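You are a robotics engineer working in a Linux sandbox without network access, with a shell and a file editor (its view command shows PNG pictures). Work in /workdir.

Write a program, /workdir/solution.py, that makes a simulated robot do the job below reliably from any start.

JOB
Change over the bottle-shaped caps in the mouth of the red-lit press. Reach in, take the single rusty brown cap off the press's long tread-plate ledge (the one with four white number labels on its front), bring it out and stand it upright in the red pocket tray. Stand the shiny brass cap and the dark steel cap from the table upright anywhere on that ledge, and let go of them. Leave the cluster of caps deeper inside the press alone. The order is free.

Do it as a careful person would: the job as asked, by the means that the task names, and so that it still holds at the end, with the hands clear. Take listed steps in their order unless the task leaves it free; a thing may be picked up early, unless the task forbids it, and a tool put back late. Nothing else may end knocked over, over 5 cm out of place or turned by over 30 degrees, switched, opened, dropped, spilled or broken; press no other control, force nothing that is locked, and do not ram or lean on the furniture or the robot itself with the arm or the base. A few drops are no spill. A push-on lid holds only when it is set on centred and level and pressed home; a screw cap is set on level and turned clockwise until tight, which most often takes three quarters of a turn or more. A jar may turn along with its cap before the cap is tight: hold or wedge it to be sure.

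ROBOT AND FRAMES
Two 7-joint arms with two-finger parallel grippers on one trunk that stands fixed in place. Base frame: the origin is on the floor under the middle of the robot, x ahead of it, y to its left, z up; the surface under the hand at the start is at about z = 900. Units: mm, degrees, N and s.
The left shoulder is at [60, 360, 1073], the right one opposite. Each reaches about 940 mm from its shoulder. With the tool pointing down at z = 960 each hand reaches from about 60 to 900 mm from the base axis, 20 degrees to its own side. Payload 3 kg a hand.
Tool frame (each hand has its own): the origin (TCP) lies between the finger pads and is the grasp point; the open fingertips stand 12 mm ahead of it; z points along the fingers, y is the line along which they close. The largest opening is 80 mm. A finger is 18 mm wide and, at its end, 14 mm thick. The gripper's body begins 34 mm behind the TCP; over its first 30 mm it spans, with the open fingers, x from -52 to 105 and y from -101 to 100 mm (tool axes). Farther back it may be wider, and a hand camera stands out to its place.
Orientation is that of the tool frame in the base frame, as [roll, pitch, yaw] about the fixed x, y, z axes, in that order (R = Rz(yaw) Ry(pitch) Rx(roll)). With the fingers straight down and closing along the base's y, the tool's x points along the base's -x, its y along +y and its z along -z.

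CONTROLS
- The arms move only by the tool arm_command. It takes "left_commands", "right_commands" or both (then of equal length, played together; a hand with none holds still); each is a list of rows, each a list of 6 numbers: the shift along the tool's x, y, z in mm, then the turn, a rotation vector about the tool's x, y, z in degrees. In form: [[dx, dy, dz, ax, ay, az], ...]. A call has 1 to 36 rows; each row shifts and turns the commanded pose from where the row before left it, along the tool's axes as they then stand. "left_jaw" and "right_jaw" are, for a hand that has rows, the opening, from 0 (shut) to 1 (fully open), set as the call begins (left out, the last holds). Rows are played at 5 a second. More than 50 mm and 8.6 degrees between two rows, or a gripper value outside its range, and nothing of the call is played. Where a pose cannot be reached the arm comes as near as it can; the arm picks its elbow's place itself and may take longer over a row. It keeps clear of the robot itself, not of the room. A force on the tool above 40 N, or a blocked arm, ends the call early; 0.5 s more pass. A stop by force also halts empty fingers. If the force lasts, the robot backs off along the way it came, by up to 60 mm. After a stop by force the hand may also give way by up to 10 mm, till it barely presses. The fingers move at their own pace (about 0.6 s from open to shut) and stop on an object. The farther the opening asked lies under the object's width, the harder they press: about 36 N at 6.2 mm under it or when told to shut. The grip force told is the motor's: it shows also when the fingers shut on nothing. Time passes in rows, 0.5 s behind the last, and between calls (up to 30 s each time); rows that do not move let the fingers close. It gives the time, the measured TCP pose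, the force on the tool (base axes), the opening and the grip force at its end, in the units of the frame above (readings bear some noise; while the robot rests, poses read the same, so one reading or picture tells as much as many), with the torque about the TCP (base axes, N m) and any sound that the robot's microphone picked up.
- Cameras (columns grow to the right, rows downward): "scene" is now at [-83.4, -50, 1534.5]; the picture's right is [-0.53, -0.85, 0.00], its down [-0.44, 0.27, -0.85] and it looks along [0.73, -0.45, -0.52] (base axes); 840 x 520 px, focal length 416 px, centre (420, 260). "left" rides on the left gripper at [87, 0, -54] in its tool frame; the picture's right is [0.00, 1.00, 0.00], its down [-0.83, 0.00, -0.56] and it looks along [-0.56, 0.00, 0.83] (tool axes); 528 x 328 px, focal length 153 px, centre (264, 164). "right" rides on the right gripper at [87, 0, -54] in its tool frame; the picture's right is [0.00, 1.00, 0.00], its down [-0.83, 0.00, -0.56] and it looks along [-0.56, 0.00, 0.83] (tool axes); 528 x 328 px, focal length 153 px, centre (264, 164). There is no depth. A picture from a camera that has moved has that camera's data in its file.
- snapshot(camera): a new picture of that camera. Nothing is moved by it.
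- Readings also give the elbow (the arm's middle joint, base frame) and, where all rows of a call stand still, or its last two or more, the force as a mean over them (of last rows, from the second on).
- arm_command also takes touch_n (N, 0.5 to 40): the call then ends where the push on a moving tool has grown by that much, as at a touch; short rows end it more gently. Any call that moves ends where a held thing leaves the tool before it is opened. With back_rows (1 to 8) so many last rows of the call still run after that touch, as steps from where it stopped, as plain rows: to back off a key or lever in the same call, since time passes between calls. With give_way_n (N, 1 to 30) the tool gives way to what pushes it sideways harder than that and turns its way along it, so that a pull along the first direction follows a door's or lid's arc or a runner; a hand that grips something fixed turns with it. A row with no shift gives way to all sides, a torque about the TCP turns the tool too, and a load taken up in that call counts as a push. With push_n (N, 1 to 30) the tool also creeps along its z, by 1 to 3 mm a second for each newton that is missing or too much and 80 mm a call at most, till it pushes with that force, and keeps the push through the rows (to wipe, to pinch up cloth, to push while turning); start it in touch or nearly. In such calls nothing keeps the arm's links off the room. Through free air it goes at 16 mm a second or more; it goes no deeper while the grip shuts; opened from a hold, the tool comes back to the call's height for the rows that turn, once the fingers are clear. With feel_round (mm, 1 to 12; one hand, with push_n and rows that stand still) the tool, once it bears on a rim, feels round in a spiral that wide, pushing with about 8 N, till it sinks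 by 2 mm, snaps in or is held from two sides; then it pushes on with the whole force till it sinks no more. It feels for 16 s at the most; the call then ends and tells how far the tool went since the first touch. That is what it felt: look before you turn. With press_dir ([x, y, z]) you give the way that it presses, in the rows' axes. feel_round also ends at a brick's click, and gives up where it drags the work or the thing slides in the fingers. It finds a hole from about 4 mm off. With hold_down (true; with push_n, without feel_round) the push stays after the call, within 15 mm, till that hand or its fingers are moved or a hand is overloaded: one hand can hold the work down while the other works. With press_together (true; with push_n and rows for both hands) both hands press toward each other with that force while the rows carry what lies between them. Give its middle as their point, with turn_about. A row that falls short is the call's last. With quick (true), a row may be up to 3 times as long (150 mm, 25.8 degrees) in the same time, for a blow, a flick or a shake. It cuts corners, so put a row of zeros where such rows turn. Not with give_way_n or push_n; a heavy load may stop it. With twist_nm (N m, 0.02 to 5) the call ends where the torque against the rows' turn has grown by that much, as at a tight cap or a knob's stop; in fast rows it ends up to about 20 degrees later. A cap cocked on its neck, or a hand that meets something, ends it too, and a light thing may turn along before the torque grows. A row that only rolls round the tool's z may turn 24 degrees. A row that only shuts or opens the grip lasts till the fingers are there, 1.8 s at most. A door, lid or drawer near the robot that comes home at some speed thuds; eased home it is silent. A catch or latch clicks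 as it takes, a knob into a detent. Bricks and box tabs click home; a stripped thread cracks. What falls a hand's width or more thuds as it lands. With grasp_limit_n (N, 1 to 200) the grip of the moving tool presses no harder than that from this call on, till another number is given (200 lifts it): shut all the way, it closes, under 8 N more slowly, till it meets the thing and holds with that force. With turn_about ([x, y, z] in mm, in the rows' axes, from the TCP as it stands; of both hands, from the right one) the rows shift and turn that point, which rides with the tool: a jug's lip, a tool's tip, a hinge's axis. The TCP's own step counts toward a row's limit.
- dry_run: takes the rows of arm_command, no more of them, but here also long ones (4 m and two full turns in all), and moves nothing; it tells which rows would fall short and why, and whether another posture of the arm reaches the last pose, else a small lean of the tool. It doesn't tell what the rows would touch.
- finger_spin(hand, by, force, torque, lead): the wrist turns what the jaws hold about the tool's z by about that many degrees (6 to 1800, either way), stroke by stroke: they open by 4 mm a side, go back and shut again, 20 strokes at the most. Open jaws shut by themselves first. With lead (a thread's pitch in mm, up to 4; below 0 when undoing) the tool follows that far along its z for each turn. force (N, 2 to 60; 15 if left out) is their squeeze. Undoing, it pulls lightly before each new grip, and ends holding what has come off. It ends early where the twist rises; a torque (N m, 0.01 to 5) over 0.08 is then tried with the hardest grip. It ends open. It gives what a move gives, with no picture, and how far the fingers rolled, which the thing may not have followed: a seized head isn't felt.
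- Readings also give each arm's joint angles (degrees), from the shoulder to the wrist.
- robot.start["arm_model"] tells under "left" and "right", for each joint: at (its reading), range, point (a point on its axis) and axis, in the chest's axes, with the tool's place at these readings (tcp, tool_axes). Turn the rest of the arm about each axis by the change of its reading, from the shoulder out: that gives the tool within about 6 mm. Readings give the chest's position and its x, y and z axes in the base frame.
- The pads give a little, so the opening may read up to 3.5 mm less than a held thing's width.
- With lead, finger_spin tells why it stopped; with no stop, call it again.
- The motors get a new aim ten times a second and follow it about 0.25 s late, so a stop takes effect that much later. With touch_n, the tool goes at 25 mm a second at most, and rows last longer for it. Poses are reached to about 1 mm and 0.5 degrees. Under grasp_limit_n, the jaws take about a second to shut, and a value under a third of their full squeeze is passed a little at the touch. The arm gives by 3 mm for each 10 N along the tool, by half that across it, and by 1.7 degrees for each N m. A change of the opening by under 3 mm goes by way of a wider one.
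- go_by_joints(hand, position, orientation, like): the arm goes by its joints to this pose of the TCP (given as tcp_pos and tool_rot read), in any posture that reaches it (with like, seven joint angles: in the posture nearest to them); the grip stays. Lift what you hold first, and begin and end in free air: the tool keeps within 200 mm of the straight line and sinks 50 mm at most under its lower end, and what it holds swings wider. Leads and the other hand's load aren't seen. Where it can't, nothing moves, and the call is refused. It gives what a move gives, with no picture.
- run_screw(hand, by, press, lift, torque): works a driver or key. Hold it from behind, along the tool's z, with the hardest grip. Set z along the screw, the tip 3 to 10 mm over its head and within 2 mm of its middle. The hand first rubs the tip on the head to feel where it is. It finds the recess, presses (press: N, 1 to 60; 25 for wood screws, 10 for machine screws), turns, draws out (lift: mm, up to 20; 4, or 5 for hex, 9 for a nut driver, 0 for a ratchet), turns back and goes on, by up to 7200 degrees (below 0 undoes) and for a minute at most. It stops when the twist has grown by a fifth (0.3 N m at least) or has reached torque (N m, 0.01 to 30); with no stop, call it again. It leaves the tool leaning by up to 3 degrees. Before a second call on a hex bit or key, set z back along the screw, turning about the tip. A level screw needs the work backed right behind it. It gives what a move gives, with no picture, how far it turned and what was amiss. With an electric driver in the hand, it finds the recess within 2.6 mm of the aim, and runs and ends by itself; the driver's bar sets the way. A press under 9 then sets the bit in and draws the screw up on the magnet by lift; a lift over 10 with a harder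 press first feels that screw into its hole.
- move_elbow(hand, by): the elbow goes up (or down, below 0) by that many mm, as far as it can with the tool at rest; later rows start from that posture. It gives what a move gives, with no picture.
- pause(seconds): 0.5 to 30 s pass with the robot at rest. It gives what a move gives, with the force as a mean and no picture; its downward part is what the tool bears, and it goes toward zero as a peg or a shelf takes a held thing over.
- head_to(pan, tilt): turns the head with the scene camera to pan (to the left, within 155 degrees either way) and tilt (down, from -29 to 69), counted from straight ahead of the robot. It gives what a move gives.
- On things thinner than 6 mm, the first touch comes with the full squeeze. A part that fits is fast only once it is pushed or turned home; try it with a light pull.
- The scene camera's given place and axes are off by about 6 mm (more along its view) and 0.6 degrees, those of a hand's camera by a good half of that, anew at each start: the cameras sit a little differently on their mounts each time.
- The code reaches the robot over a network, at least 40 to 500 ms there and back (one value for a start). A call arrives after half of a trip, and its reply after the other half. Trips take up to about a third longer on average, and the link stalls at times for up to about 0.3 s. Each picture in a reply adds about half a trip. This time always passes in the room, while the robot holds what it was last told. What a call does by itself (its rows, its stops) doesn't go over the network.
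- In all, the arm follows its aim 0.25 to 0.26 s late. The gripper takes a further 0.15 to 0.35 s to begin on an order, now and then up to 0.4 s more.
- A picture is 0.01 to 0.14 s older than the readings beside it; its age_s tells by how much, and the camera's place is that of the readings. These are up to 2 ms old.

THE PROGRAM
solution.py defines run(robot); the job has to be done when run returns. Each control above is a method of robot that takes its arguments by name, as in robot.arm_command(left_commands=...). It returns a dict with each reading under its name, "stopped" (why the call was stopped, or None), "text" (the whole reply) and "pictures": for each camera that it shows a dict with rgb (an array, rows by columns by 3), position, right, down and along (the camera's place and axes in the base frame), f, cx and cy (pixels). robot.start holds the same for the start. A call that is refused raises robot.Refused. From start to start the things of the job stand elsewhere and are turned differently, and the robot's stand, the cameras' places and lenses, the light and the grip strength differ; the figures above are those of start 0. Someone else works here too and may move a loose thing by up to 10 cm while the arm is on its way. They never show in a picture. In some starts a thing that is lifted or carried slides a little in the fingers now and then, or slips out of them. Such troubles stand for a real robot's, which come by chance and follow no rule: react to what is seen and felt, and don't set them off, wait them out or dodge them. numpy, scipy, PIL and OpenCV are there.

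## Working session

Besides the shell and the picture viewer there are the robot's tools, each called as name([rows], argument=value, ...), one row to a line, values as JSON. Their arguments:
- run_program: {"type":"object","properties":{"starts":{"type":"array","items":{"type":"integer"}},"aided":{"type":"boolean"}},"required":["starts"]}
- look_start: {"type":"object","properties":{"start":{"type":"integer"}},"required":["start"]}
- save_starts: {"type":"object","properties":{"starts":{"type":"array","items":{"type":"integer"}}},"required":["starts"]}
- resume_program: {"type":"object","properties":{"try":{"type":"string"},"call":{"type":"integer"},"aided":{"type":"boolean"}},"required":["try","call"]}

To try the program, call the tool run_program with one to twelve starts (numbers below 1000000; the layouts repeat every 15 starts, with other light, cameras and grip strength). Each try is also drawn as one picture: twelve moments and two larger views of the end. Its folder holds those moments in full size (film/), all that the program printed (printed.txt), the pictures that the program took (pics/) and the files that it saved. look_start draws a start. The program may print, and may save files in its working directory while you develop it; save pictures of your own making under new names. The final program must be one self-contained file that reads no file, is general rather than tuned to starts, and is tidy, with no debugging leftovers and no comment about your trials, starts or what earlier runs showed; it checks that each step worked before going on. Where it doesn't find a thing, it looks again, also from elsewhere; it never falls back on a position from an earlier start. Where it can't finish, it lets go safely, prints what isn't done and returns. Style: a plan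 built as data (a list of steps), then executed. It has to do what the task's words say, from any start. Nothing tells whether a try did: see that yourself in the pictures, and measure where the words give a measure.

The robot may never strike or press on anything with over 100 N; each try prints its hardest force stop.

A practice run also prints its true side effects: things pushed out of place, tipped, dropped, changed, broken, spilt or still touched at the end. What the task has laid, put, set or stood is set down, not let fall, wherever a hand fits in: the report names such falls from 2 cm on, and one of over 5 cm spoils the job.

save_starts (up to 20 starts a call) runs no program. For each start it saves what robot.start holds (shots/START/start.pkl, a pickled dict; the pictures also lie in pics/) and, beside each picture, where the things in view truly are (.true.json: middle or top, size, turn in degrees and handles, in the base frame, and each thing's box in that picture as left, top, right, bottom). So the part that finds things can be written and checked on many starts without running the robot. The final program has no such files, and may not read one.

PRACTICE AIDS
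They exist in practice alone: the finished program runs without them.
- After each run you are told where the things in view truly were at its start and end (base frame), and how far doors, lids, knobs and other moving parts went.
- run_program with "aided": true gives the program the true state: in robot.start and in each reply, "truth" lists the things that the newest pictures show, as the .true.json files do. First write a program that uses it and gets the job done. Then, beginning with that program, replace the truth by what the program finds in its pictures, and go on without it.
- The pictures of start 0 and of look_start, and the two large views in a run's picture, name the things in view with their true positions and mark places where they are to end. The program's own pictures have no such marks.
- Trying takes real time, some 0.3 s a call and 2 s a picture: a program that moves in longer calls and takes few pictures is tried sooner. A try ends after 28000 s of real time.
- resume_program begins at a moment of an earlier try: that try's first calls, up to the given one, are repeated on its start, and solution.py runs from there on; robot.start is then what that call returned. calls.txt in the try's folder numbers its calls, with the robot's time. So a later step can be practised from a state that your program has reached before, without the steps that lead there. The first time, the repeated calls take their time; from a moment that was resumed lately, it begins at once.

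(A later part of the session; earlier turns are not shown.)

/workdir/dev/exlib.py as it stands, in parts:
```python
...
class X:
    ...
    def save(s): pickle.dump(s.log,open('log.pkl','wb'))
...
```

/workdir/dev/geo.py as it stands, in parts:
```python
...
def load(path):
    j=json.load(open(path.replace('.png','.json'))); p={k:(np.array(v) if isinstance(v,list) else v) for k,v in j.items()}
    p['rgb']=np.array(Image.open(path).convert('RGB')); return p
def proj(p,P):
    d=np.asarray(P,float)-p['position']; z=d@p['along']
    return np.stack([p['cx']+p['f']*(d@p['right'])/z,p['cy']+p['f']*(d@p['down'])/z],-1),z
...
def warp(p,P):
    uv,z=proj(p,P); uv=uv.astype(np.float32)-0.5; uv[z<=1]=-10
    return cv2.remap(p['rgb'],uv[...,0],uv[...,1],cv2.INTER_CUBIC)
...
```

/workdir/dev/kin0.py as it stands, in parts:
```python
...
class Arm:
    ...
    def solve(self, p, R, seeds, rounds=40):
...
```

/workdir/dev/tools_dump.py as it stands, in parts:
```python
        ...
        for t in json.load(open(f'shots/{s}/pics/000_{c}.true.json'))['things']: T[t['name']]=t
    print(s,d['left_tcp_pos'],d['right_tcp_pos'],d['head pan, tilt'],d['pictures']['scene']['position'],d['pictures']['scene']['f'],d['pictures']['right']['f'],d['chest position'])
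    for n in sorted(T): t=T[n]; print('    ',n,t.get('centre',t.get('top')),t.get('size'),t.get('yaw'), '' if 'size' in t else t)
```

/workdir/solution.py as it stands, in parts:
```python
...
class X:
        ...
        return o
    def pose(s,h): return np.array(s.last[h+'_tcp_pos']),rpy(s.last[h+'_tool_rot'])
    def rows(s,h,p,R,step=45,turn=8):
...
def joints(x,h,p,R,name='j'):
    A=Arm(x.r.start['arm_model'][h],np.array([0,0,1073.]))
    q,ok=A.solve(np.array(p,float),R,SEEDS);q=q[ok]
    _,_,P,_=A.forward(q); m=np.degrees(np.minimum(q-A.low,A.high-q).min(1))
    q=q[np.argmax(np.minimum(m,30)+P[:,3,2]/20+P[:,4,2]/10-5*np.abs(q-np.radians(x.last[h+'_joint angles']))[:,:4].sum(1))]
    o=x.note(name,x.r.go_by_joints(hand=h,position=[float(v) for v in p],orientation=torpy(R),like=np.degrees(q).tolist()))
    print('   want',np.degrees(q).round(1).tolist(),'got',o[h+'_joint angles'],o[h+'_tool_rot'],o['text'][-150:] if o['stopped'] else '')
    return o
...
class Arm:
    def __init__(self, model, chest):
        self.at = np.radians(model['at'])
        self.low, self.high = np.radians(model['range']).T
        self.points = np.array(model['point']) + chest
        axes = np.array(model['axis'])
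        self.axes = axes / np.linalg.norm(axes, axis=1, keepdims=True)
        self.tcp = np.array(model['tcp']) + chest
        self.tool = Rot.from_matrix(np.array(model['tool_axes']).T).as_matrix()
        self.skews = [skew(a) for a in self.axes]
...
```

View /tmp/b.png

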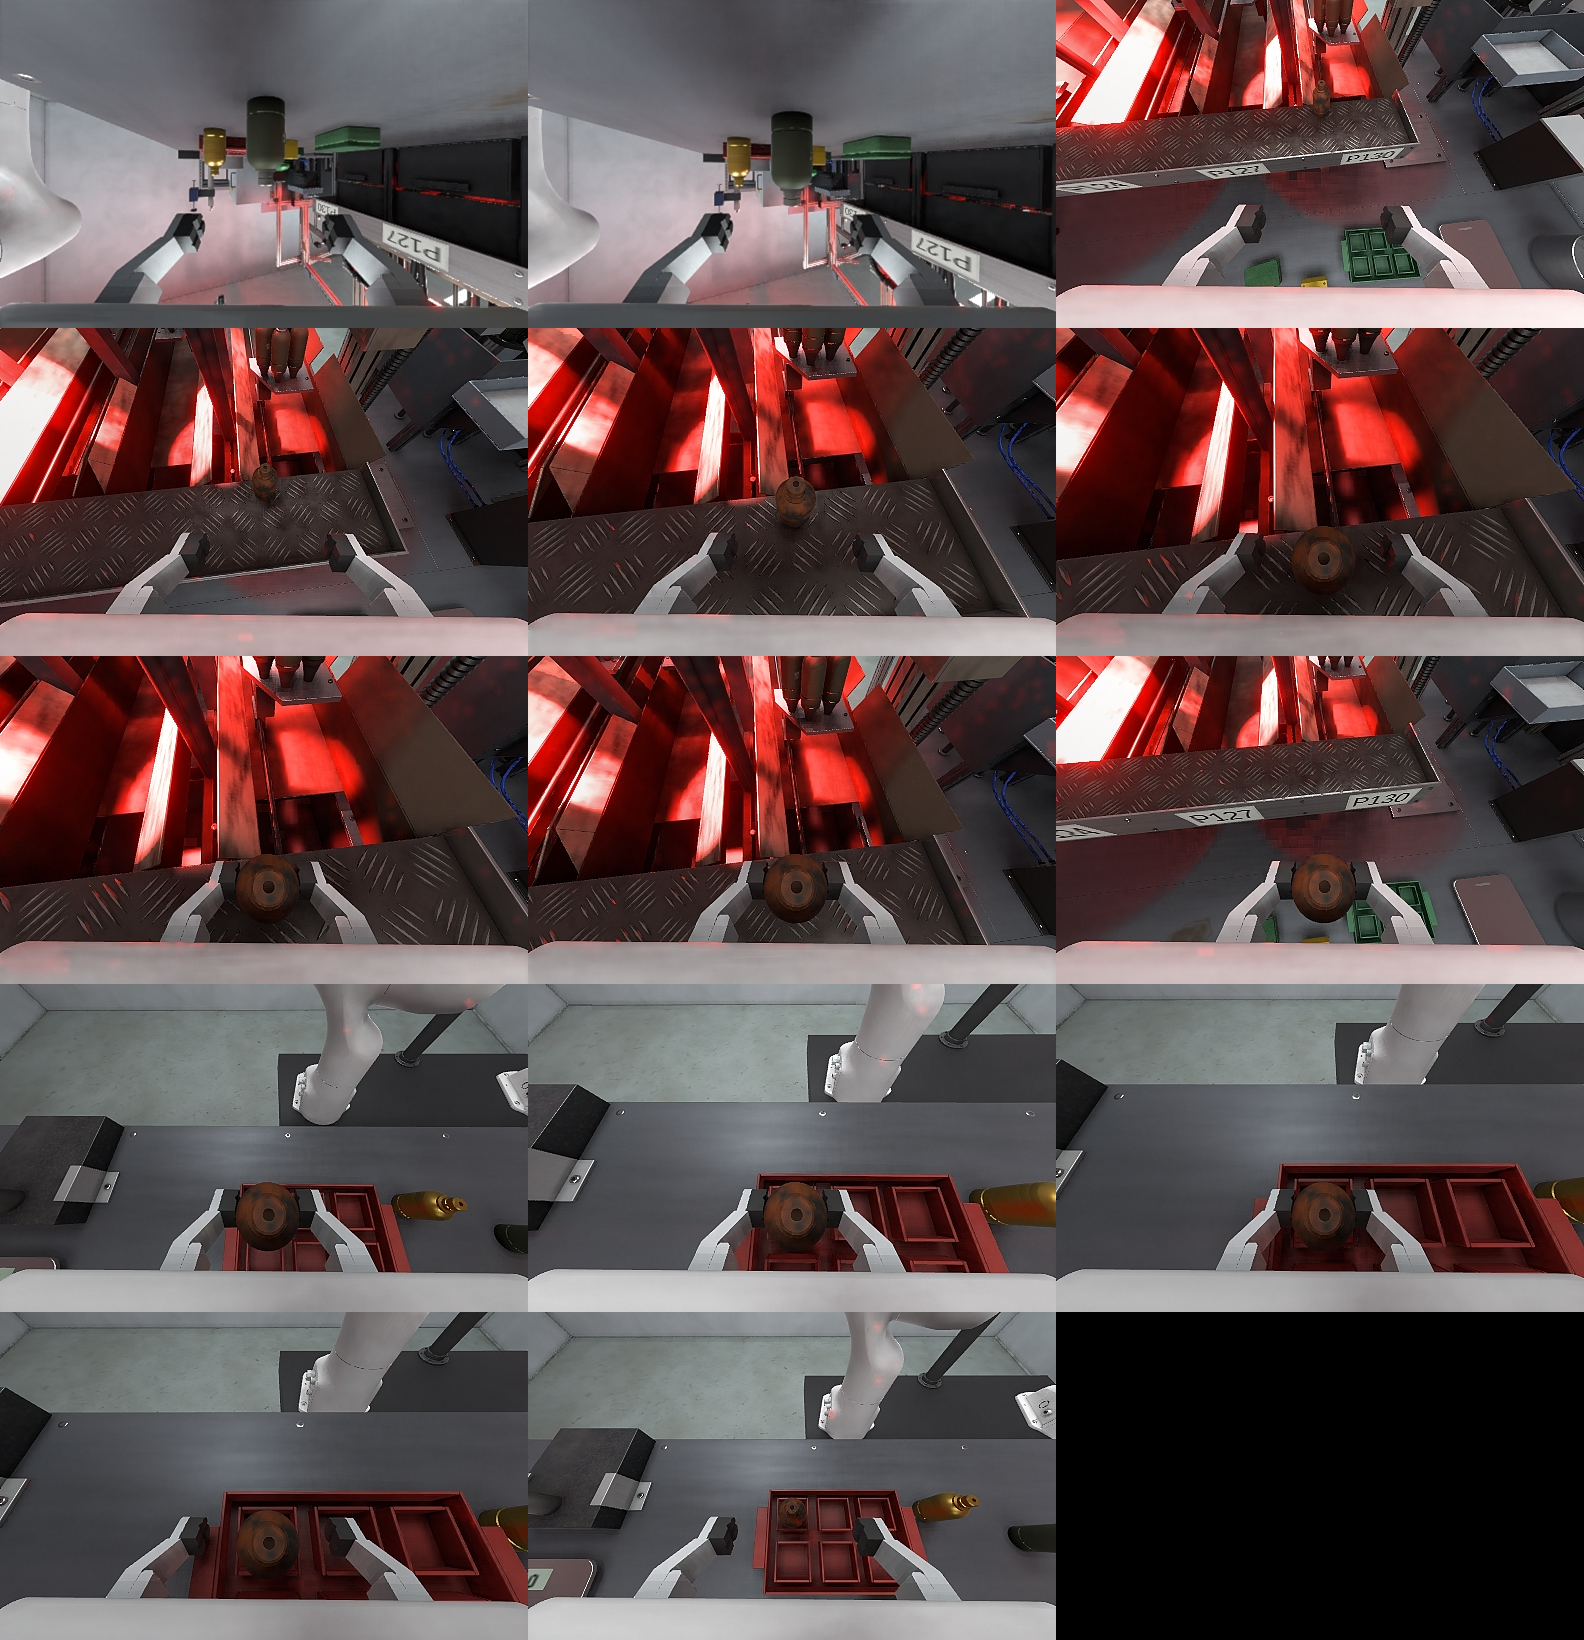

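```bash
cd /workdir; cat > /tmp/r.py <<'E'
import sys; sys.path.insert(0,'/workdir/dev')
from geo import *
import glob
L=[load(f) for f in sorted(glob.glob('/workdir/runs/004_start0/pics/*left.png'))[1:]]
Rr=[load(f) for f in sorted(glob.glob('/workdir/runs/004_start0/pics/*right.png'))[1:]]
def side(p,c,s=.2):
    d=np.array(c)-p['position']; d[2]=0; d/=np.linalg.norm(d); r=np.array([d[1],-d[0],0])
    U,V=np.meshgrid(np.arange(-35,35,s),np.arange(95,-10,-s))
    im=warp(p,np.array(c)+U[...,None]*r+V[...,None]*[0,0,1]); im=(255*(im/255.)**.6).astype(np.uint8)
    for h in range(0,90,10): v=int((95-h)/s); cv2.line(im,(0,v),(12,v),(0,255,255)); cv2.putText(im,str(h),(14,v+4),0,.35,(0,255,255))
    for u in range(-30,31,10): cv2.line(im,(int((u+35)/s),0),(int((u+35)/s),10),(0,255,255))
    print(p['position']); return im
a=np.hstack([side(L[0],[418,-185,900]),side(L[1],[418,-185,900]),side(L[1],[376,-324,900]),side(Rr[0],[953,-471,1166])])
g=lambda i:(255*(i/255.)**.6).astype(np.uint8)
b=np.hstack([cv2.resize(g(Rr[k]['rgb'][v:v+100,u:u+116]),None,fx=4,fy=4,interpolation=cv2.INTER_CUBIC) for k,u,v in [(2,210,125),(6,210,182),(7,210,182)]])
b=np.pad(b,((0,0),(0,a.shape[1]-b.shape[1]),(0,0)))
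Image.fromarray(np.vstack([a,b])).save('/tmp/a.png')
E
python3 /tmp/r.py
```

```text
[366.  -46.4 959.5]
[369.9 -56.  942.9]
[369.9 -56.  942.9]
[ 701.2 -440.3 1452.1]
```

View /tmp/a.png

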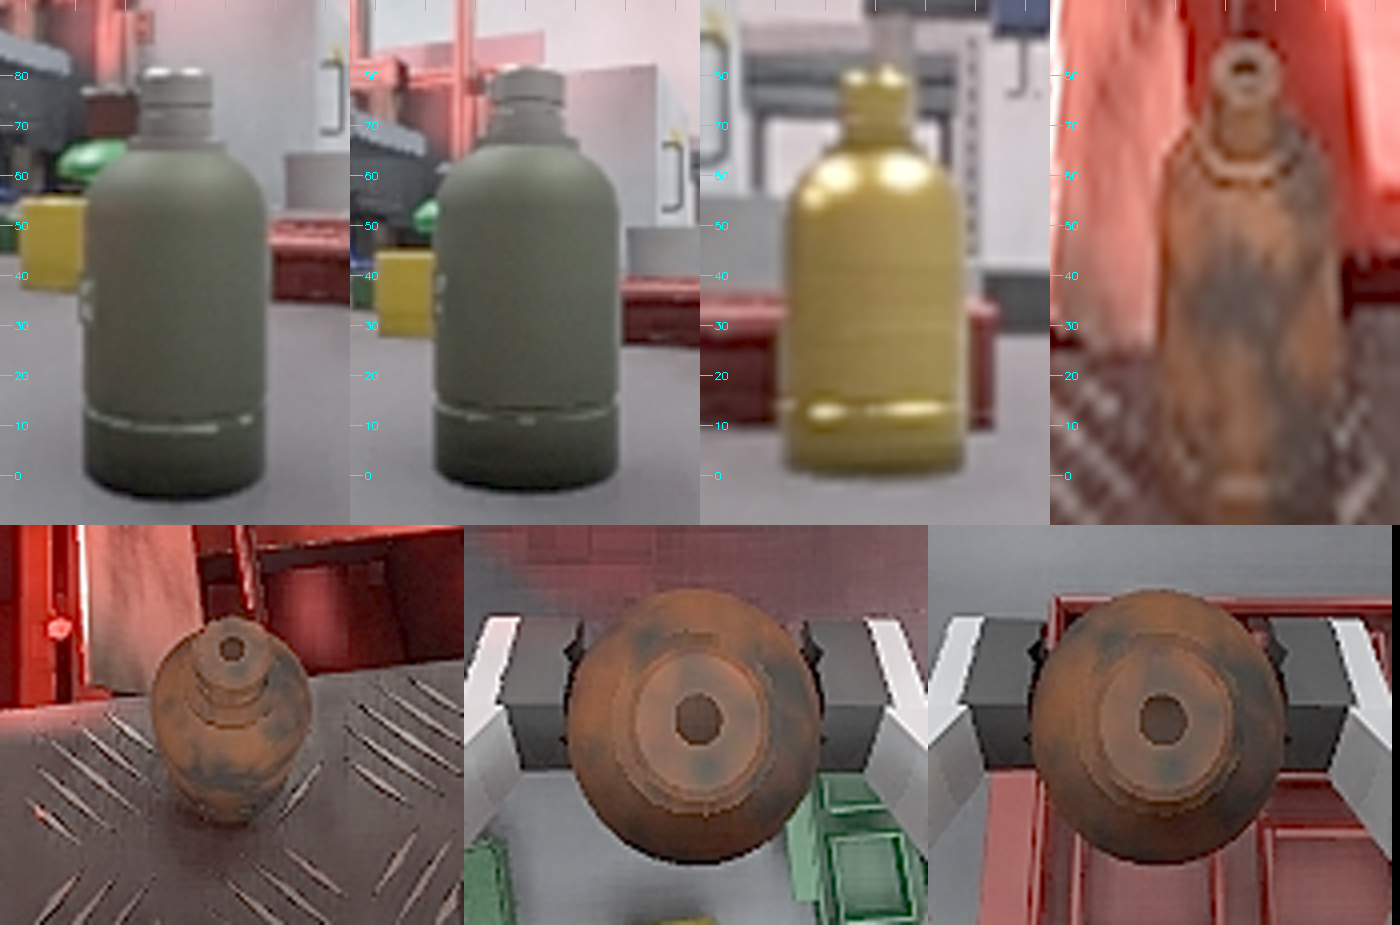

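```bash
cd /workdir; cat > /tmp/ba.py <<'E'
import sys; sys.path.insert(0,'/workdir/dev')
from geo import *; from exlib import *
import glob, itertools
from scipy.optimize import least_squares
np.set_printoptions(suppress=True,linewidth=200,precision=2)
def feats(p):
    g=cv2.cvtColor(p['rgb'],cv2.COLOR_RGB2GRAY); g=(255*(g/255.)**.7).astype(np.uint8)
    m=np.full(g.shape,255,np.uint8); m[272:]=0; m[190:,100:430]=0
    k,d=cv2.SIFT_create(contrastThreshold=0.015,enable_precise_upscale=True).detectAndCompute(g,m)
    uv=np.array([x.pt for x in k])+0.5; sz=np.array([x.size for x in k])
    d=np.sqrt(d/d.sum(1,keepdims=True))
    return np.c_[(uv-[p['cx'],p['cy']])/p['f'],np.ones(len(uv))],d,sz
def cam(p,m):
    A=np.column_stack([p['right'],p['down'],p['along']]); return p['position']+A@m[:3],A@Rot.from_rotvec(np.radians(m[3:6])).as_matrix()
def samp(pa,pb,a,b,m):
    ca,A=cam(pa,m);cb,B=cam(pb,m);t=cb-ca
    if len(m)>6: s=np.array([1+m[6]/100,1+m[6]/100,1]); a=a*s;b=b*s
    ra=a@A.T;rb=b@B.T
    la=np.cross(t,rb)@A; lb=np.cross(t,ra)@B
    return 153.2*(la*a).sum(1)/np.sqrt((la[:,:2]**2).sum(1)+(lb[:,:2]**2).sum(1))
def calib(ps,n=6,verbose=True):
    F=[feats(p) for p in ps]; M=[]
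    for i,j in itertools.combinations(range(len(ps)),2):
        if np.linalg.norm(ps[i]['position']-ps[j]['position'])<40: continue
        S=F[i][1]@F[j][1].T; D=np.sqrt(np.maximum(2-2*S,0)); o=np.argsort(D,1)[:,:2]; r=np.arange(len(D))
        ok=(D[r,o[:,0]]<.8*D[r,o[:,1]])&(D.argmin(0)[o[:,0]]==r)&(F[i][2]<8)
        a,b=F[i][0][ok],F[j][0][o[ok,0]]
        if len(a)==0: continue
        ok=np.abs(samp(ps[i],ps[j],a,b,np.zeros(6)))<6
        if ok.sum()>=6: M.append((i,j,a[ok],b[ok]))
    sig=np.array([3,3,4,.4,.4,.4,1])[:n]
    f=lambda m:np.concatenate([samp(ps[i],ps[j],a,b,m)/.3 for i,j,a,b in M]+[m/sig])
    m=np.zeros(n)
    for s in (5,1): r=least_squares(f,m,loss='cauchy',f_scale=s); m=r.x
    if verbose: print(len(r.fun),'med',np.median(np.abs(r.fun))*.3,m,np.sqrt(np.diag(np.linalg.inv(r.jac.T@r.jac))))
    return m
if __name__=='__main__':
    A=[load(f) for f in sorted(glob.glob('/workdir/runs/003_start0/pics/*right.png'))]
    B=[load(f) for f in sorted(glob.glob('/workdir/runs/004_start0/pics/*right.png'))]
    calib(A);calib(B);calib(A+B[1:]);calib(A+B[1:],7)
    calib([B[0],B[1],B[2],B[7],B[8],B[-1]])
E
python3 /tmp/ba.py
```

```text
338 med 0.26563984794835915 [-1.    0.31 -5.47 -0.05 -0.59 -0.25] [3.51 3.04 2.57 0.09 0.11 0.04]
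442 med 0.2850410274418349 [-0.13  0.31  1.02 -0.12 -0.26 -0.22] [2.99 3.04 4.34 0.05 0.1  0.1 ]
774 med 0.2894712444966081 [-1.17  0.73 -4.94 -0.12 -0.35 -0.22] [3.67 3.25 2.07 0.04 0.06 0.03]
775 med 0.2774121615952714 [-0.58  0.65 -5.82  0.27 -0.42 -0.23 -1.89] [3.13 3.2  2.31 0.1  0.07 0.03 0.41]
114 med 0.21257602326627734 [-0.04  0.06  0.08 -0.07 -0.02 -0.28] [3.   3.   4.   0.11 0.23 0.16]
```

```bash
cd /workdir; python3 - <<'E'
s=open('/tmp/ba.py').read()
s=s.replace("""    for s in (5,1): r=least_squares(f,m,loss='cauchy',f_scale=s); m=r.x
    if verbose: print(len(r.fun),'med',np.median(np.abs(r.fun))*.3,m,np.sqrt(np.diag(np.linalg.inv(r.jac.T@r.jac))))""","""    for s in [6,6,4,4,3,3]+[2]*10:
        r=f(m); J=np.column_stack([(f(m+1e-3*e)-r)/1e-3 for e in np.eye(n)]); w=1/(1+(r/s)**2); w[-n:]=1
        H=J.T@(J*w[:,None]); m=m-np.linalg.solve(H,J.T@(w*r))
    if verbose: print(len(r),'med %.3f'%(np.median(np.abs(r))*.3),m,np.sqrt(np.diag(np.linalg.inv(H))))""")
s=s.replace("    ra=a@A.T","    if len(m)>7:\n        a=a.copy();b=b.copy()\n        for v in (a,b): v[:,:2]*=1+m[7]/100*(v[:,:2]**2).sum(1,keepdims=True)\n    ra=a@A.T").replace(".4,1])",".4,3,3])").replace("calib(A+B[1:],7)","calib(A+B[1:],7);calib(A+B[1:],8);calib(A,8);calib(B,8)")
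open('/tmp/ba.py','w').write(s)
E
python3 /tmp/ba.py
```

```text
338 med 0.267 [-1.8   0.6  -4.42 -0.02 -0.59 -0.24] [2.95 2.97 1.7  0.06 0.07 0.02]
442 med 0.292 [-0.74  0.3   1.6  -0.14 -0.25 -0.2 ] [2.95 2.99 3.88 0.03 0.07 0.07]
774 med 0.293 [-2.57  1.08 -4.56 -0.12 -0.36 -0.2 ] [2.9  2.95 1.46 0.03 0.04 0.02]
775 med 0.276 [-1.31  0.91 -5.42  0.38 -0.42 -0.21 -2.48] [2.91 2.96 1.5  0.07 0.04 0.02 0.28]
776 med 0.276 [-1.21  0.94 -5.66  0.38 -0.42 -0.22 -2.5  -0.06] [2.92 2.96 1.52 0.07 0.04 0.02 0.28 0.07]
340 med 0.280 [-0.54  0.28 -7.76  1.07 -0.65 -0.29 -6.36 -0.08] [2.97 2.98 1.94 0.19 0.08 0.03 0.99 0.09]
444 med 0.278 [-0.12  0.24  1.08  0.23 -0.38 -0.1  -1.78  0.27] [2.95 2.99 3.88 0.08 0.07 0.07 0.3  0.15]
114 med 0.233 [-0.08  0.1   0.17 -0.09  0.12 -0.3 ] [3.   3.   3.99 0.07 0.17 0.11]
```

```bash
mkdir -p /workdir/dev/src; cd /workdir/dev/src; ls ../../runs/004_start0/pics | head -8
cat > 10_head.py <<'E'
"""Change over the caps of the red-lit press.

The rusty cap goes from the ledge into a pocket of the red tray; the brass cap
and the steel cap go from the table onto the ledge. One arm does the work, with
the hand tilted so that it reaches the ledge and its camera looks down on the
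cap. Units are mm, degrees and N, in the base frame unless said otherwise.
"""
from dataclasses import dataclass

import cv2
import numpy as np
from scipy.optimize import minimize
from scipy.spatial.transform import Rotation

UP = np.array([0.0, 0.0, 1.0])

# Sizes of the things. Where they stand is measured anew in every run.
TABLE_Z = 900.0
LEDGE_Z = 1166.0
LEDGE_HALF = np.array([70.0, 495.0])
POCKET_Z = TABLE_Z + 6.0
TRAY_HALF = np.array([68.0, 116.0])
TRAY_HEIGHT = 30.0
POCKETS = [(x, y) for x in (-31.0, 31.0) for y in (-62.0, 0.0, 62.0)]
CAP_RADIUS = 18.2
CAP_HEIGHT = 78.0


class Setback(Exception):
    """A step went wrong; it may be tried again after a fresh look."""


# ---------------------------------------------------------------- geometry

def unit(v):
    return v / np.linalg.norm(v, axis=-1, keepdims=True)


def heading(degrees):
    return np.array([np.cos(np.radians(degrees)), np.sin(np.radians(degrees)), 0.0])


def about_z(degrees):
    return np.column_stack([heading(degrees), heading(degrees + 90), UP])


def tilted(azimuth, tilt):
    """Tool axes with the fingers leaning from straight down toward azimuth, camera on top."""
    sin, cos = np.sin(np.radians(tilt)), np.cos(np.radians(tilt))
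    x = cos * heading(azimuth) + sin * UP
    z = sin * heading(azimuth) - cos * UP
    return np.column_stack([x, np.cross(z, x), z])


@dataclass
class Pose:
    """An origin and the axes (as columns) of a frame."""
    origin: np.ndarray
    axes: np.ndarray

    @staticmethod
    def level(x, y, z, yaw):
        return Pose(np.array([x, y, z], float), about_z(yaw))

    @property
    def yaw(self):
        return np.degrees(np.arctan2(self.axes[1, 0], self.axes[0, 0]))

    def out_of(self, local):
        return np.asarray(local) @ self.axes.T + self.origin

    def into(self, points):
        return (np.asarray(points) - self.origin) @ self.axes

    def shifted(self, by):
        return Pose(self.origin + by, self.axes)


@dataclass
class Cap:
    """The middle of a cap's foot, and the direction from there to its neck."""
    foot: np.ndarray
    axis: np.ndarray

    @property
    def middle(self):
        return self.foot + self.axis * CAP_HEIGHT / 2

    @property
    def upright(self):
        return self.axis[2] > np.cos(np.radians(12))

    def out_of(self, frame):
        return Cap(frame.out_of(self.foot), frame.axes @ self.axis)

    def into(self, frame):
        return Cap(frame.into(self.foot), self.axis @ frame.axes)


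@dataclass
class Box:
    """An obstacle."""
    centre: Pose
    half: np.ndarray

    @staticmethod
    def within(frame, low, high):
        low, high = np.array(low, float), np.array(high, float)
        return Box(Pose(frame.out_of((low + high) / 2), frame.axes), (high - low) / 2)

    @staticmethod
    def around(cap):
        side = unit(np.cross(cap.axis, heading(0) if cap.axis[2] > 0.7 else UP))
        axes = np.column_stack([side, np.cross(cap.axis, side), cap.axis])
        return Box(Pose(cap.middle, axes), np.array([CAP_RADIUS, CAP_RADIUS, CAP_HEIGHT / 2]))

    def distance(self, points):
        beyond = np.abs(self.centre.into(points)) - self.half
        return np.linalg.norm(np.maximum(beyond, 0), axis=-1) + np.minimum(beyond.max(-1), 0)


def furniture(ledge):
    """What is fixed in the cell, set out from the middle of the ledge's top."""
    table = TABLE_Z - LEDGE_Z
    spans = [
        ((-700, -2000, table - 60), (500, 2000, table)),            # table top
        ((-76, -510, table), (75, 530, 0)),                         # ledge and bins below
        ((-76, -510, 0), (-69, 530, 20)),                           # lip along its front
        ((-76, -510, 0), (75, -490, 20)),                           # lips at its ends
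        ((-76, 510, 0), (75, 530, 20)),
        ((85, -700, table), (500, 700, 45)),                        # chutes behind it
        ((130, -700, table), (500, 700, 900)),                      # inside of the press
        ((-300, 540, table), (130, 900, 900)),                      # post and hoses
        ((-850, 620, table), (-540, 1100, 10)),                     # control desk
        ((-700, -2000, table), (500, -650, 90)),                    # gauge, scale and bins
        ((-408, 217, table), (-332, 293, table + 78)),              # start buttons
        ((-408, -293, table), (-332, -217, table + 78)),
    ]
    return [Box.within(ledge, low, high) for low, high in spans]


E
cat > 20_arm.py <<'E'
# ------------------------------------------------- kinematics and planning

# Balls (x, y, z, radius) that cover the open gripper, its camera and the wrist, in the tool frame.
HAND_BALLS = np.array(
    [(x, y, z, 12) for x in (-40, -8, 24) for y in np.linspace(-89, 89, 9) for z in (-50, -75, -100)]
    + [(0, side * y, z, radius) for side in (-1, 1) for y, z, radius in ((47, 3, 12), (52, -14, 13), (58, -30, 14))]
    + [(87, 0, -56, 24), (55, 0, -72, 20), (0, 0, -135, 60), (0, 0, -190, 55), (0, 0, -235, 55)], float)


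class Arm:
    """Kinematics of one arm, for many postures at once (joint angles in radians)."""

    def __init__(self, model, chest):
        self.at = np.radians(model["at"])
        self.low, self.high = np.radians(model["range"]).T
        self.points = np.array(model["point"]) + chest
        self.axes = unit(np.array(model["axis"]))
        self.tcp = np.array(model["tcp"]) + chest
        self.tool = Rotation.from_matrix(np.transpose(model["tool_axes"])).as_matrix()
        self.shoulder = self.points[0]

    def forward(self, q):
        """TCP, tool axes, and each joint's point and axis."""
        q = np.atleast_2d(q)
        turn, shift = np.tile(np.eye(3), (len(q), 1, 1)), np.zeros((len(q), 3))
        points, axes = [], []
        for point, axis, angle in zip(self.points, self.axes, (q - self.at).T[..., None, None]):
            points.append(turn @ point + shift)
            axes.append(turn @ axis)
            cross = np.cross(np.eye(3), axis)
            turn = turn @ (np.eye(3) + np.sin(angle) * cross + (1 - np.cos(angle)) * (cross @ cross))
            shift = points[-1] - turn @ point
        return turn @ self.tcp + shift, turn @ self.tool, np.stack(points, 1), np.stack(axes, 1)

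    def pose(self, q):
        tcp, tool, _, _ = self.forward(q)
        return Pose(tcp[0], tool[0])

    def solve(self, origins, tool_axes, seeds, rounds=30):
        """The postures near the seeds that reach the poses, and which of them do."""
        q = np.array(seeds, float, ndmin=2)
        for _ in range(rounds):
            tcp, tool, points, axes = self.forward(q)
            turn = Rotation.from_matrix(tool_axes @ tool.transpose(0, 2, 1)).as_rotvec()
            error = np.hstack([(origins - tcp) / 300, turn])
            effect = np.concatenate([np.cross(axes, tcp[:, None] - points) / 300, axes], 2)
            damped = effect.transpose(0, 2, 1) @ effect + 1e-3 * np.eye(6)
            step = (effect @ np.linalg.solve(damped, error[..., None]))[..., 0]
            step *= 0.5 / np.maximum(0.5, np.abs(step).max(1, keepdims=True))
            q = np.clip(q + step, self.low + 0.05, self.high - 0.05)
        return q, np.linalg.norm(error, axis=1) < 4e-3

    def leeway(self, q):
        """Degrees to the nearest joint limit or to a stretched elbow."""
        limits = np.minimum(q - self.low, self.high - q).min(1)
        return np.minimum(np.degrees(limits), np.degrees(q[:, 3]) - 30)

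    def balls(self, q, carried=None):
        """Centres and radii of balls that cover the hand, what it carries, and the links."""
        tcp, tool, points, axes = self.forward(q)
        on_tool = HAND_BALLS
        if carried is not None:
            on_cap = [(*(carried.foot + carried.axis * height), CAP_RADIUS + 3) for height in (12, 36, 60)]
            on_tool = np.vstack([on_tool, on_cap])
        elbow, wrist, hinge = points[:, 3], points[:, 4], axes[:, 5]
        links = [elbow + (wrist - elbow) * part for part in (0, 0.25, 0.5, 0.75, 1)]
        links += [wrist + 70 * hinge, wrist - 70 * hinge]
        centres = np.hstack([tcp[:, None] + on_tool[:, :3] @ tool.transpose(0, 2, 1), np.stack(links, 1)])
        return centres, np.r_[on_tool[:, 3], [70] * 5, [58] * 2]

    def as_boxes(self, q):
        """This arm as obstacles for the other one."""
        centres, radii = self.balls(q)
        _, _, points, _ = self.forward(q)
        parts = [(centre, radius) for centre, radius in zip(centres[0], radii) if radius > 20]
        parts += [((self.shoulder + points[0, 3]) / 2, 75), (self.pose(q).out_of([0, 0, -50]), 100)]
        return [Box(Pose(centre, np.eye(3)), np.full(3, 0.9 * radius)) for centre, radius in parts]

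    def pedestal(self):
        return Box.within(Pose(self.shoulder, np.eye(3)), (-90, -80, -400), (70, 80, 70))


class Planner:
    """Finds postures and ways for one arm among obstacles."""
    SEEDS = np.random.default_rng(0).uniform(
        np.radians([-80, -30, -50, 40, -90, 10, -200]), np.radians([80, 50, 50, 150, 90, 130, 100]), (24, 7))
    TRAVEL_WEIGHTS = np.array([1.0, 1.0, 1.0, 0.5, 0.7, 0.3, 0.2])
    DETOURS = [(0, 80), (-80, 80), (0, 160), (-80, 160), (-160, 160), (80, 160), (-80, 260), (-200, 260), (80, 260)]

    def __init__(self, arm, obstacles):
        self.arm = arm
        self.obstacles = obstacles

    def clearance(self, q, carried=None):
        centres, radii = self.arm.balls(q, carried)
        return np.min([(box.distance(centres) - radii).min(1) for box in self.obstacles], 0)

    def posture_cost(self, q, now):
        _, _, points, _ = self.arm.forward(q)
        low_elbow = np.maximum(self.arm.shoulder[2] + 150 - points[:, 3, 2], 0)
        twisted = np.maximum(np.degrees(np.abs(q[:, [0, 2, 4]])) - 60, 0).sum(1)
        cramped = np.maximum(22 - self.arm.leeway(q), 0)
        return 4 * np.abs(q - now) @ self.TRAVEL_WEIGHTS + 0.1 * low_elbow + 0.15 * twisted + 1.5 * cramped

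    def rank(self, routes, now, penalties=0.0, least_gap=3.0):
        """The routes that can be followed, best first, as (cost, index, first posture).

        A route is a list of tool poses, followed in straight lines; all are equally long.
        """
        origins = np.array([[pose.origin for pose in route] for route in routes])
        axes = np.array([[pose.axes for pose in route] for route in routes])
        seeds = np.vstack([now, self.SEEDS])
        index = np.repeat(np.arange(len(routes)), len(seeds))
        q, reached = self.arm.solve(origins[index, -1], axes[index, -1], np.tile(seeds, (len(routes), 1)))
        cost = np.where(reached, self.posture_cost(q, now), np.inf).reshape(len(routes), -1)
        keep = (np.argsort(cost, 1)[:, :3] + len(seeds) * np.arange(len(routes))[:, None]).ravel()
        keep = keep[reached[keep]]
        if not len(keep):
            return []
        q, index = q[keep], index[keep]
        cost, gap, good = self.posture_cost(q, now), self.clearance(q), self.arm.leeway(q) > 6
        for leg in range(origins.shape[1] - 1, 0, -1):
            for part in (1 / 3, 2 / 3, 1):
                origin = origins[index, leg] * (1 - part) + origins[index, leg - 1] * part
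                q, reached = self.arm.solve(origin, axes[index, leg - 1], q, 8)
                good &= reached & (self.arm.leeway(q) > 6)
                gap = np.minimum(gap, self.clearance(q))
        cost += 1.5 * np.maximum(22 - gap, 0) + np.broadcast_to(penalties, len(routes))[index]
        return [(cost[k], index[k], q[k]) for k in np.argsort(cost) if good[k] and gap[k] >= least_gap]

    def way(self, start, goal, carried=None):
        """Postures that lead from start to goal clear of the obstacles, or None."""
        ends = self.clearance(np.array([start, goal]), carried)
        wanted = min(35.0, ends.min() - 4)
        part = np.linspace(0, 1, 25)[:, None]

        def clear(postures):
            legs = [a + (b - a) * part for a, b in zip(postures, postures[1:])]
            return self.clearance(np.vstack(legs), carried).min() >= wanted

        def pushed(q, by):
            pose = self.arm.pose(q).shifted([by[0], 0, by[1]])
            q, reached = self.arm.solve(pose.origin, pose.axes, q)
            return q[0] if reached[0] else None

        if clear([start, goal]):
            return [goal]
        for shares in ([0.5], [0.3], [0.7], [0.25, 0.75], [0.0, 0.5, 1.0]):
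            for detour in self.DETOURS:
                between = [pushed(start + (goal - start) * share, detour) for share in shares]
                if all(q is not None for q in between) and clear([start, *between, goal]):
                    return [*between, goal]
        return None


# ------------------------------------------------------------ robot's hand

class Hand:
    """One arm of the real robot: moves that are checked, and its latest readings."""
    STILL = [0.0] * 6

    def __init__(self, robot, side):
        self.robot, self.side = robot, side
        self.readings = robot.start
        self.arm = Arm(robot.start["arm_model"][side], np.array(robot.start["chest position"]))

    def read(self, name):
        return np.array(self.readings[f"{self.side}_{name}"])

    @property
    def pose(self):
        return Pose(self.read("tcp_pos"), Rotation.from_euler("xyz", self.read("tool_rot"), degrees=True).as_matrix())

    @property
    def joints(self):
        return np.radians(self.read("joint angles"))

    @property
    def holds_cap(self):
        return abs(self.read("grip_width") - 2 * CAP_RADIUS) < 4.5

    def rest(self):
        self.readings = self.robot.pause(seconds=0.5)

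    def play(self, rows, **options):
        """Plays rows; tells whether they were stopped early."""
        self.readings = self.robot.arm_command(**{f"{self.side}_commands": rows}, **options)
        return self.readings["stopped"] is not None

    def set_jaw(self, opening):
        self.play([self.STILL] * 5, **{f"{self.side}_jaw": opening})

    def rows_to(self, goal, step):
        now = self.pose
        shift = goal.origin - now.origin
        turn = Rotation.from_matrix(now.axes.T @ goal.axes).as_rotvec()
        count = int(np.clip(np.ceil(max(np.linalg.norm(shift) / step, np.degrees(np.linalg.norm(turn)) / 5)), 1, 34))
        axes = [now.axes @ Rotation.from_rotvec(turn * k / count).as_matrix() for k in range(count)]
        return [np.r_[shift @ at / count, np.degrees(turn) / count].tolist() for at in axes]

    def glide(self, goal, step=20.0):
        """Goes in a straight line."""
        if self.play(self.rows_to(goal, step) + [self.STILL] * 2):
            raise Setback(self.readings["stopped"])
        if np.linalg.norm(self.pose.origin - goal.origin) > 6:
            raise Setback("the arm fell short of its aim")

    def lower(self, depth):
        """Goes down gently till it touches; tells whether it did."""
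        return self.play(self.rows_to(self.pose.shifted(-depth * UP), 2.0), touch_n=3.0)

    def swing(self, goal):
        """Goes by its joints to a posture, in pieces so that it keeps to the planned way."""
        start = self.joints
        pieces = int(np.ceil(np.abs(goal - start).max() / np.radians(100)))
        for piece in range(1, pieces + 1):
            q = start + (goal - start) * piece / pieces
            pose = self.arm.pose(q)
            try:
                self.readings = self.robot.go_by_joints(
                    hand=self.side, position=pose.origin.tolist(), like=np.degrees(q).tolist(),
                    orientation=Rotation.from_matrix(pose.axes).as_euler("xyz", degrees=True).tolist())
            except self.robot.Refused as refusal:
                raise Setback(f"a move was refused: {refusal}") from refusal
            if self.readings["stopped"] is not None:
                raise Setback(self.readings["stopped"])


E
cat > ../aided1.py <<'E'
import pickle
NAMES={'rusty':'rusty cap','brass':'brass master cap','steel':'stock steel cap'}
class Aided:
    def __init__(s,robot):
        s.robot=robot; s.log=[]; s.caps={}; s.held=None
        s.take(robot.start); s.log.append(dict(tag='start',pictures=robot.start['pictures'],truth=robot.start['truth']))
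        side='left' if s.tray.origin[1]>0 else 'right'
        s.hand=Hand(robot,side); s.other=Hand(robot,'right' if side=='left' else 'left')
    def take(s,o):
        for t in o.get('truth',[]):
            if t['name']=='tread plate ledge': s.ledge=Pose.level(*t['top'],t['yaw']+90)
            if t['name']=='pocket tray':
                tr=Pose.level(*t['centre'][:2],900,t['yaw']+90)
                if not hasattr(s,'tray') or (abs(t['centre'][0]-s.ledge.origin[0]+292)>15 if hasattr(s,'ledge') else True):
                    if hasattr(s,'tray') and np.linalg.norm(tr.origin-s.tray.origin)>3: print('  TRAY MOVED',s.tray.origin,tr.origin,s.hand.readings['clock'])
                    s.tray=tr
            for k,n in NAMES.items():
                if t['name']==n:
                    c=Cap(np.array(t['centre'])-39*UP,UP.copy()); c.tilt=t['tilt']
                    if k in s.caps and k!=s.held and np.linalg.norm(c.foot-s.caps[k].foot)>3: print('  MOVED',k,s.caps[k].foot,t,s.hand.readings['clock'])
                    s.caps[k]=c
                    if k==s.held: print('  held',k,s.hand.pose.into(np.array(t['centre'])).round(1),t['tilt'],s.hand.read('grip_width'),s.hand.read('wrist_force'))
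    def look(s,tag,cam=None):
        if not cam: s.hand.rest()
        o=s.robot.snapshot(camera=cam or s.hand.side); print(tag,s.hand.readings['clock'],s.hand.pose.origin,np.degrees(s.hand.joints).round()); s.take(o)
        s.log.append(dict(tag=tag,pictures=o['pictures'],truth=o['truth'],readings={k:v for k,v in s.hand.readings.items() if k not in('pictures','truth')},held=s.held))
    def planner(s,but=None):
        ob=furniture(s.ledge)+s.other.arm.as_boxes(s.other.joints)+[s.hand.arm.pedestal(),s.other.arm.pedestal(),Box.within(s.tray,(*-TRAY_HALF,0),(*TRAY_HALF,30))]
        return Planner(s.hand.arm,ob+[Box.around(c) for k,c in s.caps.items() if k!=but])
    def go(s,routes,pen=0.,but=None,carried=None):
        P=s.planner(but)
        for cost,i,q in P.rank(routes,s.hand.joints,pen)[:8]:
            w=s.planner(s.held).way(s.hand.joints,q,carried)
            if w:
                print('   go',round(cost,1),i,len(w))
                for q in w: s.hand.swing(q)
                return i
        raise Setback('no way')
def viewing(target,az,dist,dip):
    R=tilted(az,90-dip+34-12)
    eye=target-dist*(np.cos(np.radians(dip))*heading(az)-np.sin(np.radians(dip))*UP)
    return Pose(eye-R@[87,0,-54],R)
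def run(robot):
    s=Aided(robot); h=s.hand
    try:
        sg=1 if s.other.side=='left' else -1
        if s.other.pose.origin[1]*sg<400: s.other.glide(Pose(np.array([280,450.*sg,1400]),s.other.pose.axes),40)
        a=s.tray.origin[:2]-[-80,0]
        robot.head_to(pan=float(np.degrees(np.arctan2(s.tray.origin[1]+330,900))),tilt=35); s.look('head','scene')
        for az,d,dip in [(180,330,88),(110,210,85),(250,210,85),(180,190,65)]:
            offs=[0,10,-10,20,-20,35,-35]
            s.go([[viewing(s.tray.origin,az+o,d,dip)] for o in offs],np.abs(offs)*.5); s.look('tray')
        for dy,az in [(-140,0),(-330,0)]:
            s.go([[viewing(s.ledge.out_of([-20,dy,0]),az,330,50)]]); s.look('ledge')
        for kind in ['rusty','brass','steel']:
            def pickroutes(cap):
                out=[];pen=[]
                for t in (45,50,55,60):
                    for az in range(0,360,10):
                        R=tilted(az,t); g=Pose(cap.foot+45*UP,R)
                        out.append([g.shifted(-70*heading(az)+80*UP),g]); pen.append(abs(t-47)*.5)
                return out,pen
            for attempt in range(3):
                cap=s.caps[kind]; routes,pen=pickroutes(cap); i=s.go(routes,pen,kind); s.look('hover '+kind)
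                if np.linalg.norm(s.caps[kind].foot-cap.foot)>3: continue
                h.glide(routes[i][1],15); s.look('around '+kind)
                if np.linalg.norm(s.caps[kind].foot-cap.foot)<3: break
                h.glide(routes[i][0])
            tilt=(45,50,55,60)[i//36]
            h.set_jaw(0); s.held=kind; held=cap.into(routes[i][1]); print('tilt',tilt,'az',i%36*10)
            h.glide(h.pose.shifted(75*UP),15); s.look('lifted '+kind)
            def placeroutes():
                if kind=='rusty':
                    spots=[s.tray.out_of([x,y,6]) for x,y in POCKETS]
                else:
                    spots=[s.ledge.out_of([-15,y,0]) for y in range(-400,100,40)]
                    spots=[p for p in spots if all(np.linalg.norm(p-c.foot)>135 for k,c in s.caps.items() if k!=kind)]
                out=[];pen=[]
                for p in spots:
                    for az in (range(0,360,15) if kind=='rusty' else range(-30,31,10)):
                        R=tilted(az,tilt); g=Pose(p-R@held.foot,R)
                        out.append([g.shifted(-75*heading(az)+110*UP),g.shifted(45*UP),g]); pen.append(0)
                return out,pen
            for attempt in range(3):
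                tr=s.tray.origin; routes,pen=placeroutes(); i=s.go(routes,pen,kind,held); s.look('before '+kind)
                if kind=='rusty' and np.linalg.norm(s.tray.origin-tr)>2: continue
                h.glide(routes[i][1],20); s.look('above '+kind)
                if kind!='rusty' or np.linalg.norm(s.tray.origin-tr)<2: break
                h.glide(routes[i][0])
            print('touch',h.lower(55),h.pose.origin-routes[i][2].origin,h.read('wrist_force')); s.look('down '+kind)
            h.set_jaw(1); s.look('open '+kind); s.held=None
            R=h.pose.axes; back=unit(R[:,2]*[1,1,0]); h.glide(h.pose.shifted(-70*back+80*UP)); s.look('after '+kind)
    except Setback as e:
        print('SETBACK',e,h.readings['text']); s.look('fail'); s.look('fail','scene'); s.held=None
        for k in range(3): robot.pause(seconds=2); 
        s.look('fail','scene')
    finally: pickle.dump(s.log,open('log.pkl','wb'))
E
cat 10_head.py 20_arm.py ../aided1.py > /workdir/solution.py
```

```text
000_left.json
000_left.png
000_right.json
000_right.png
000_scene.json
000_scene.png
007_scene.json
007_scene.png
```

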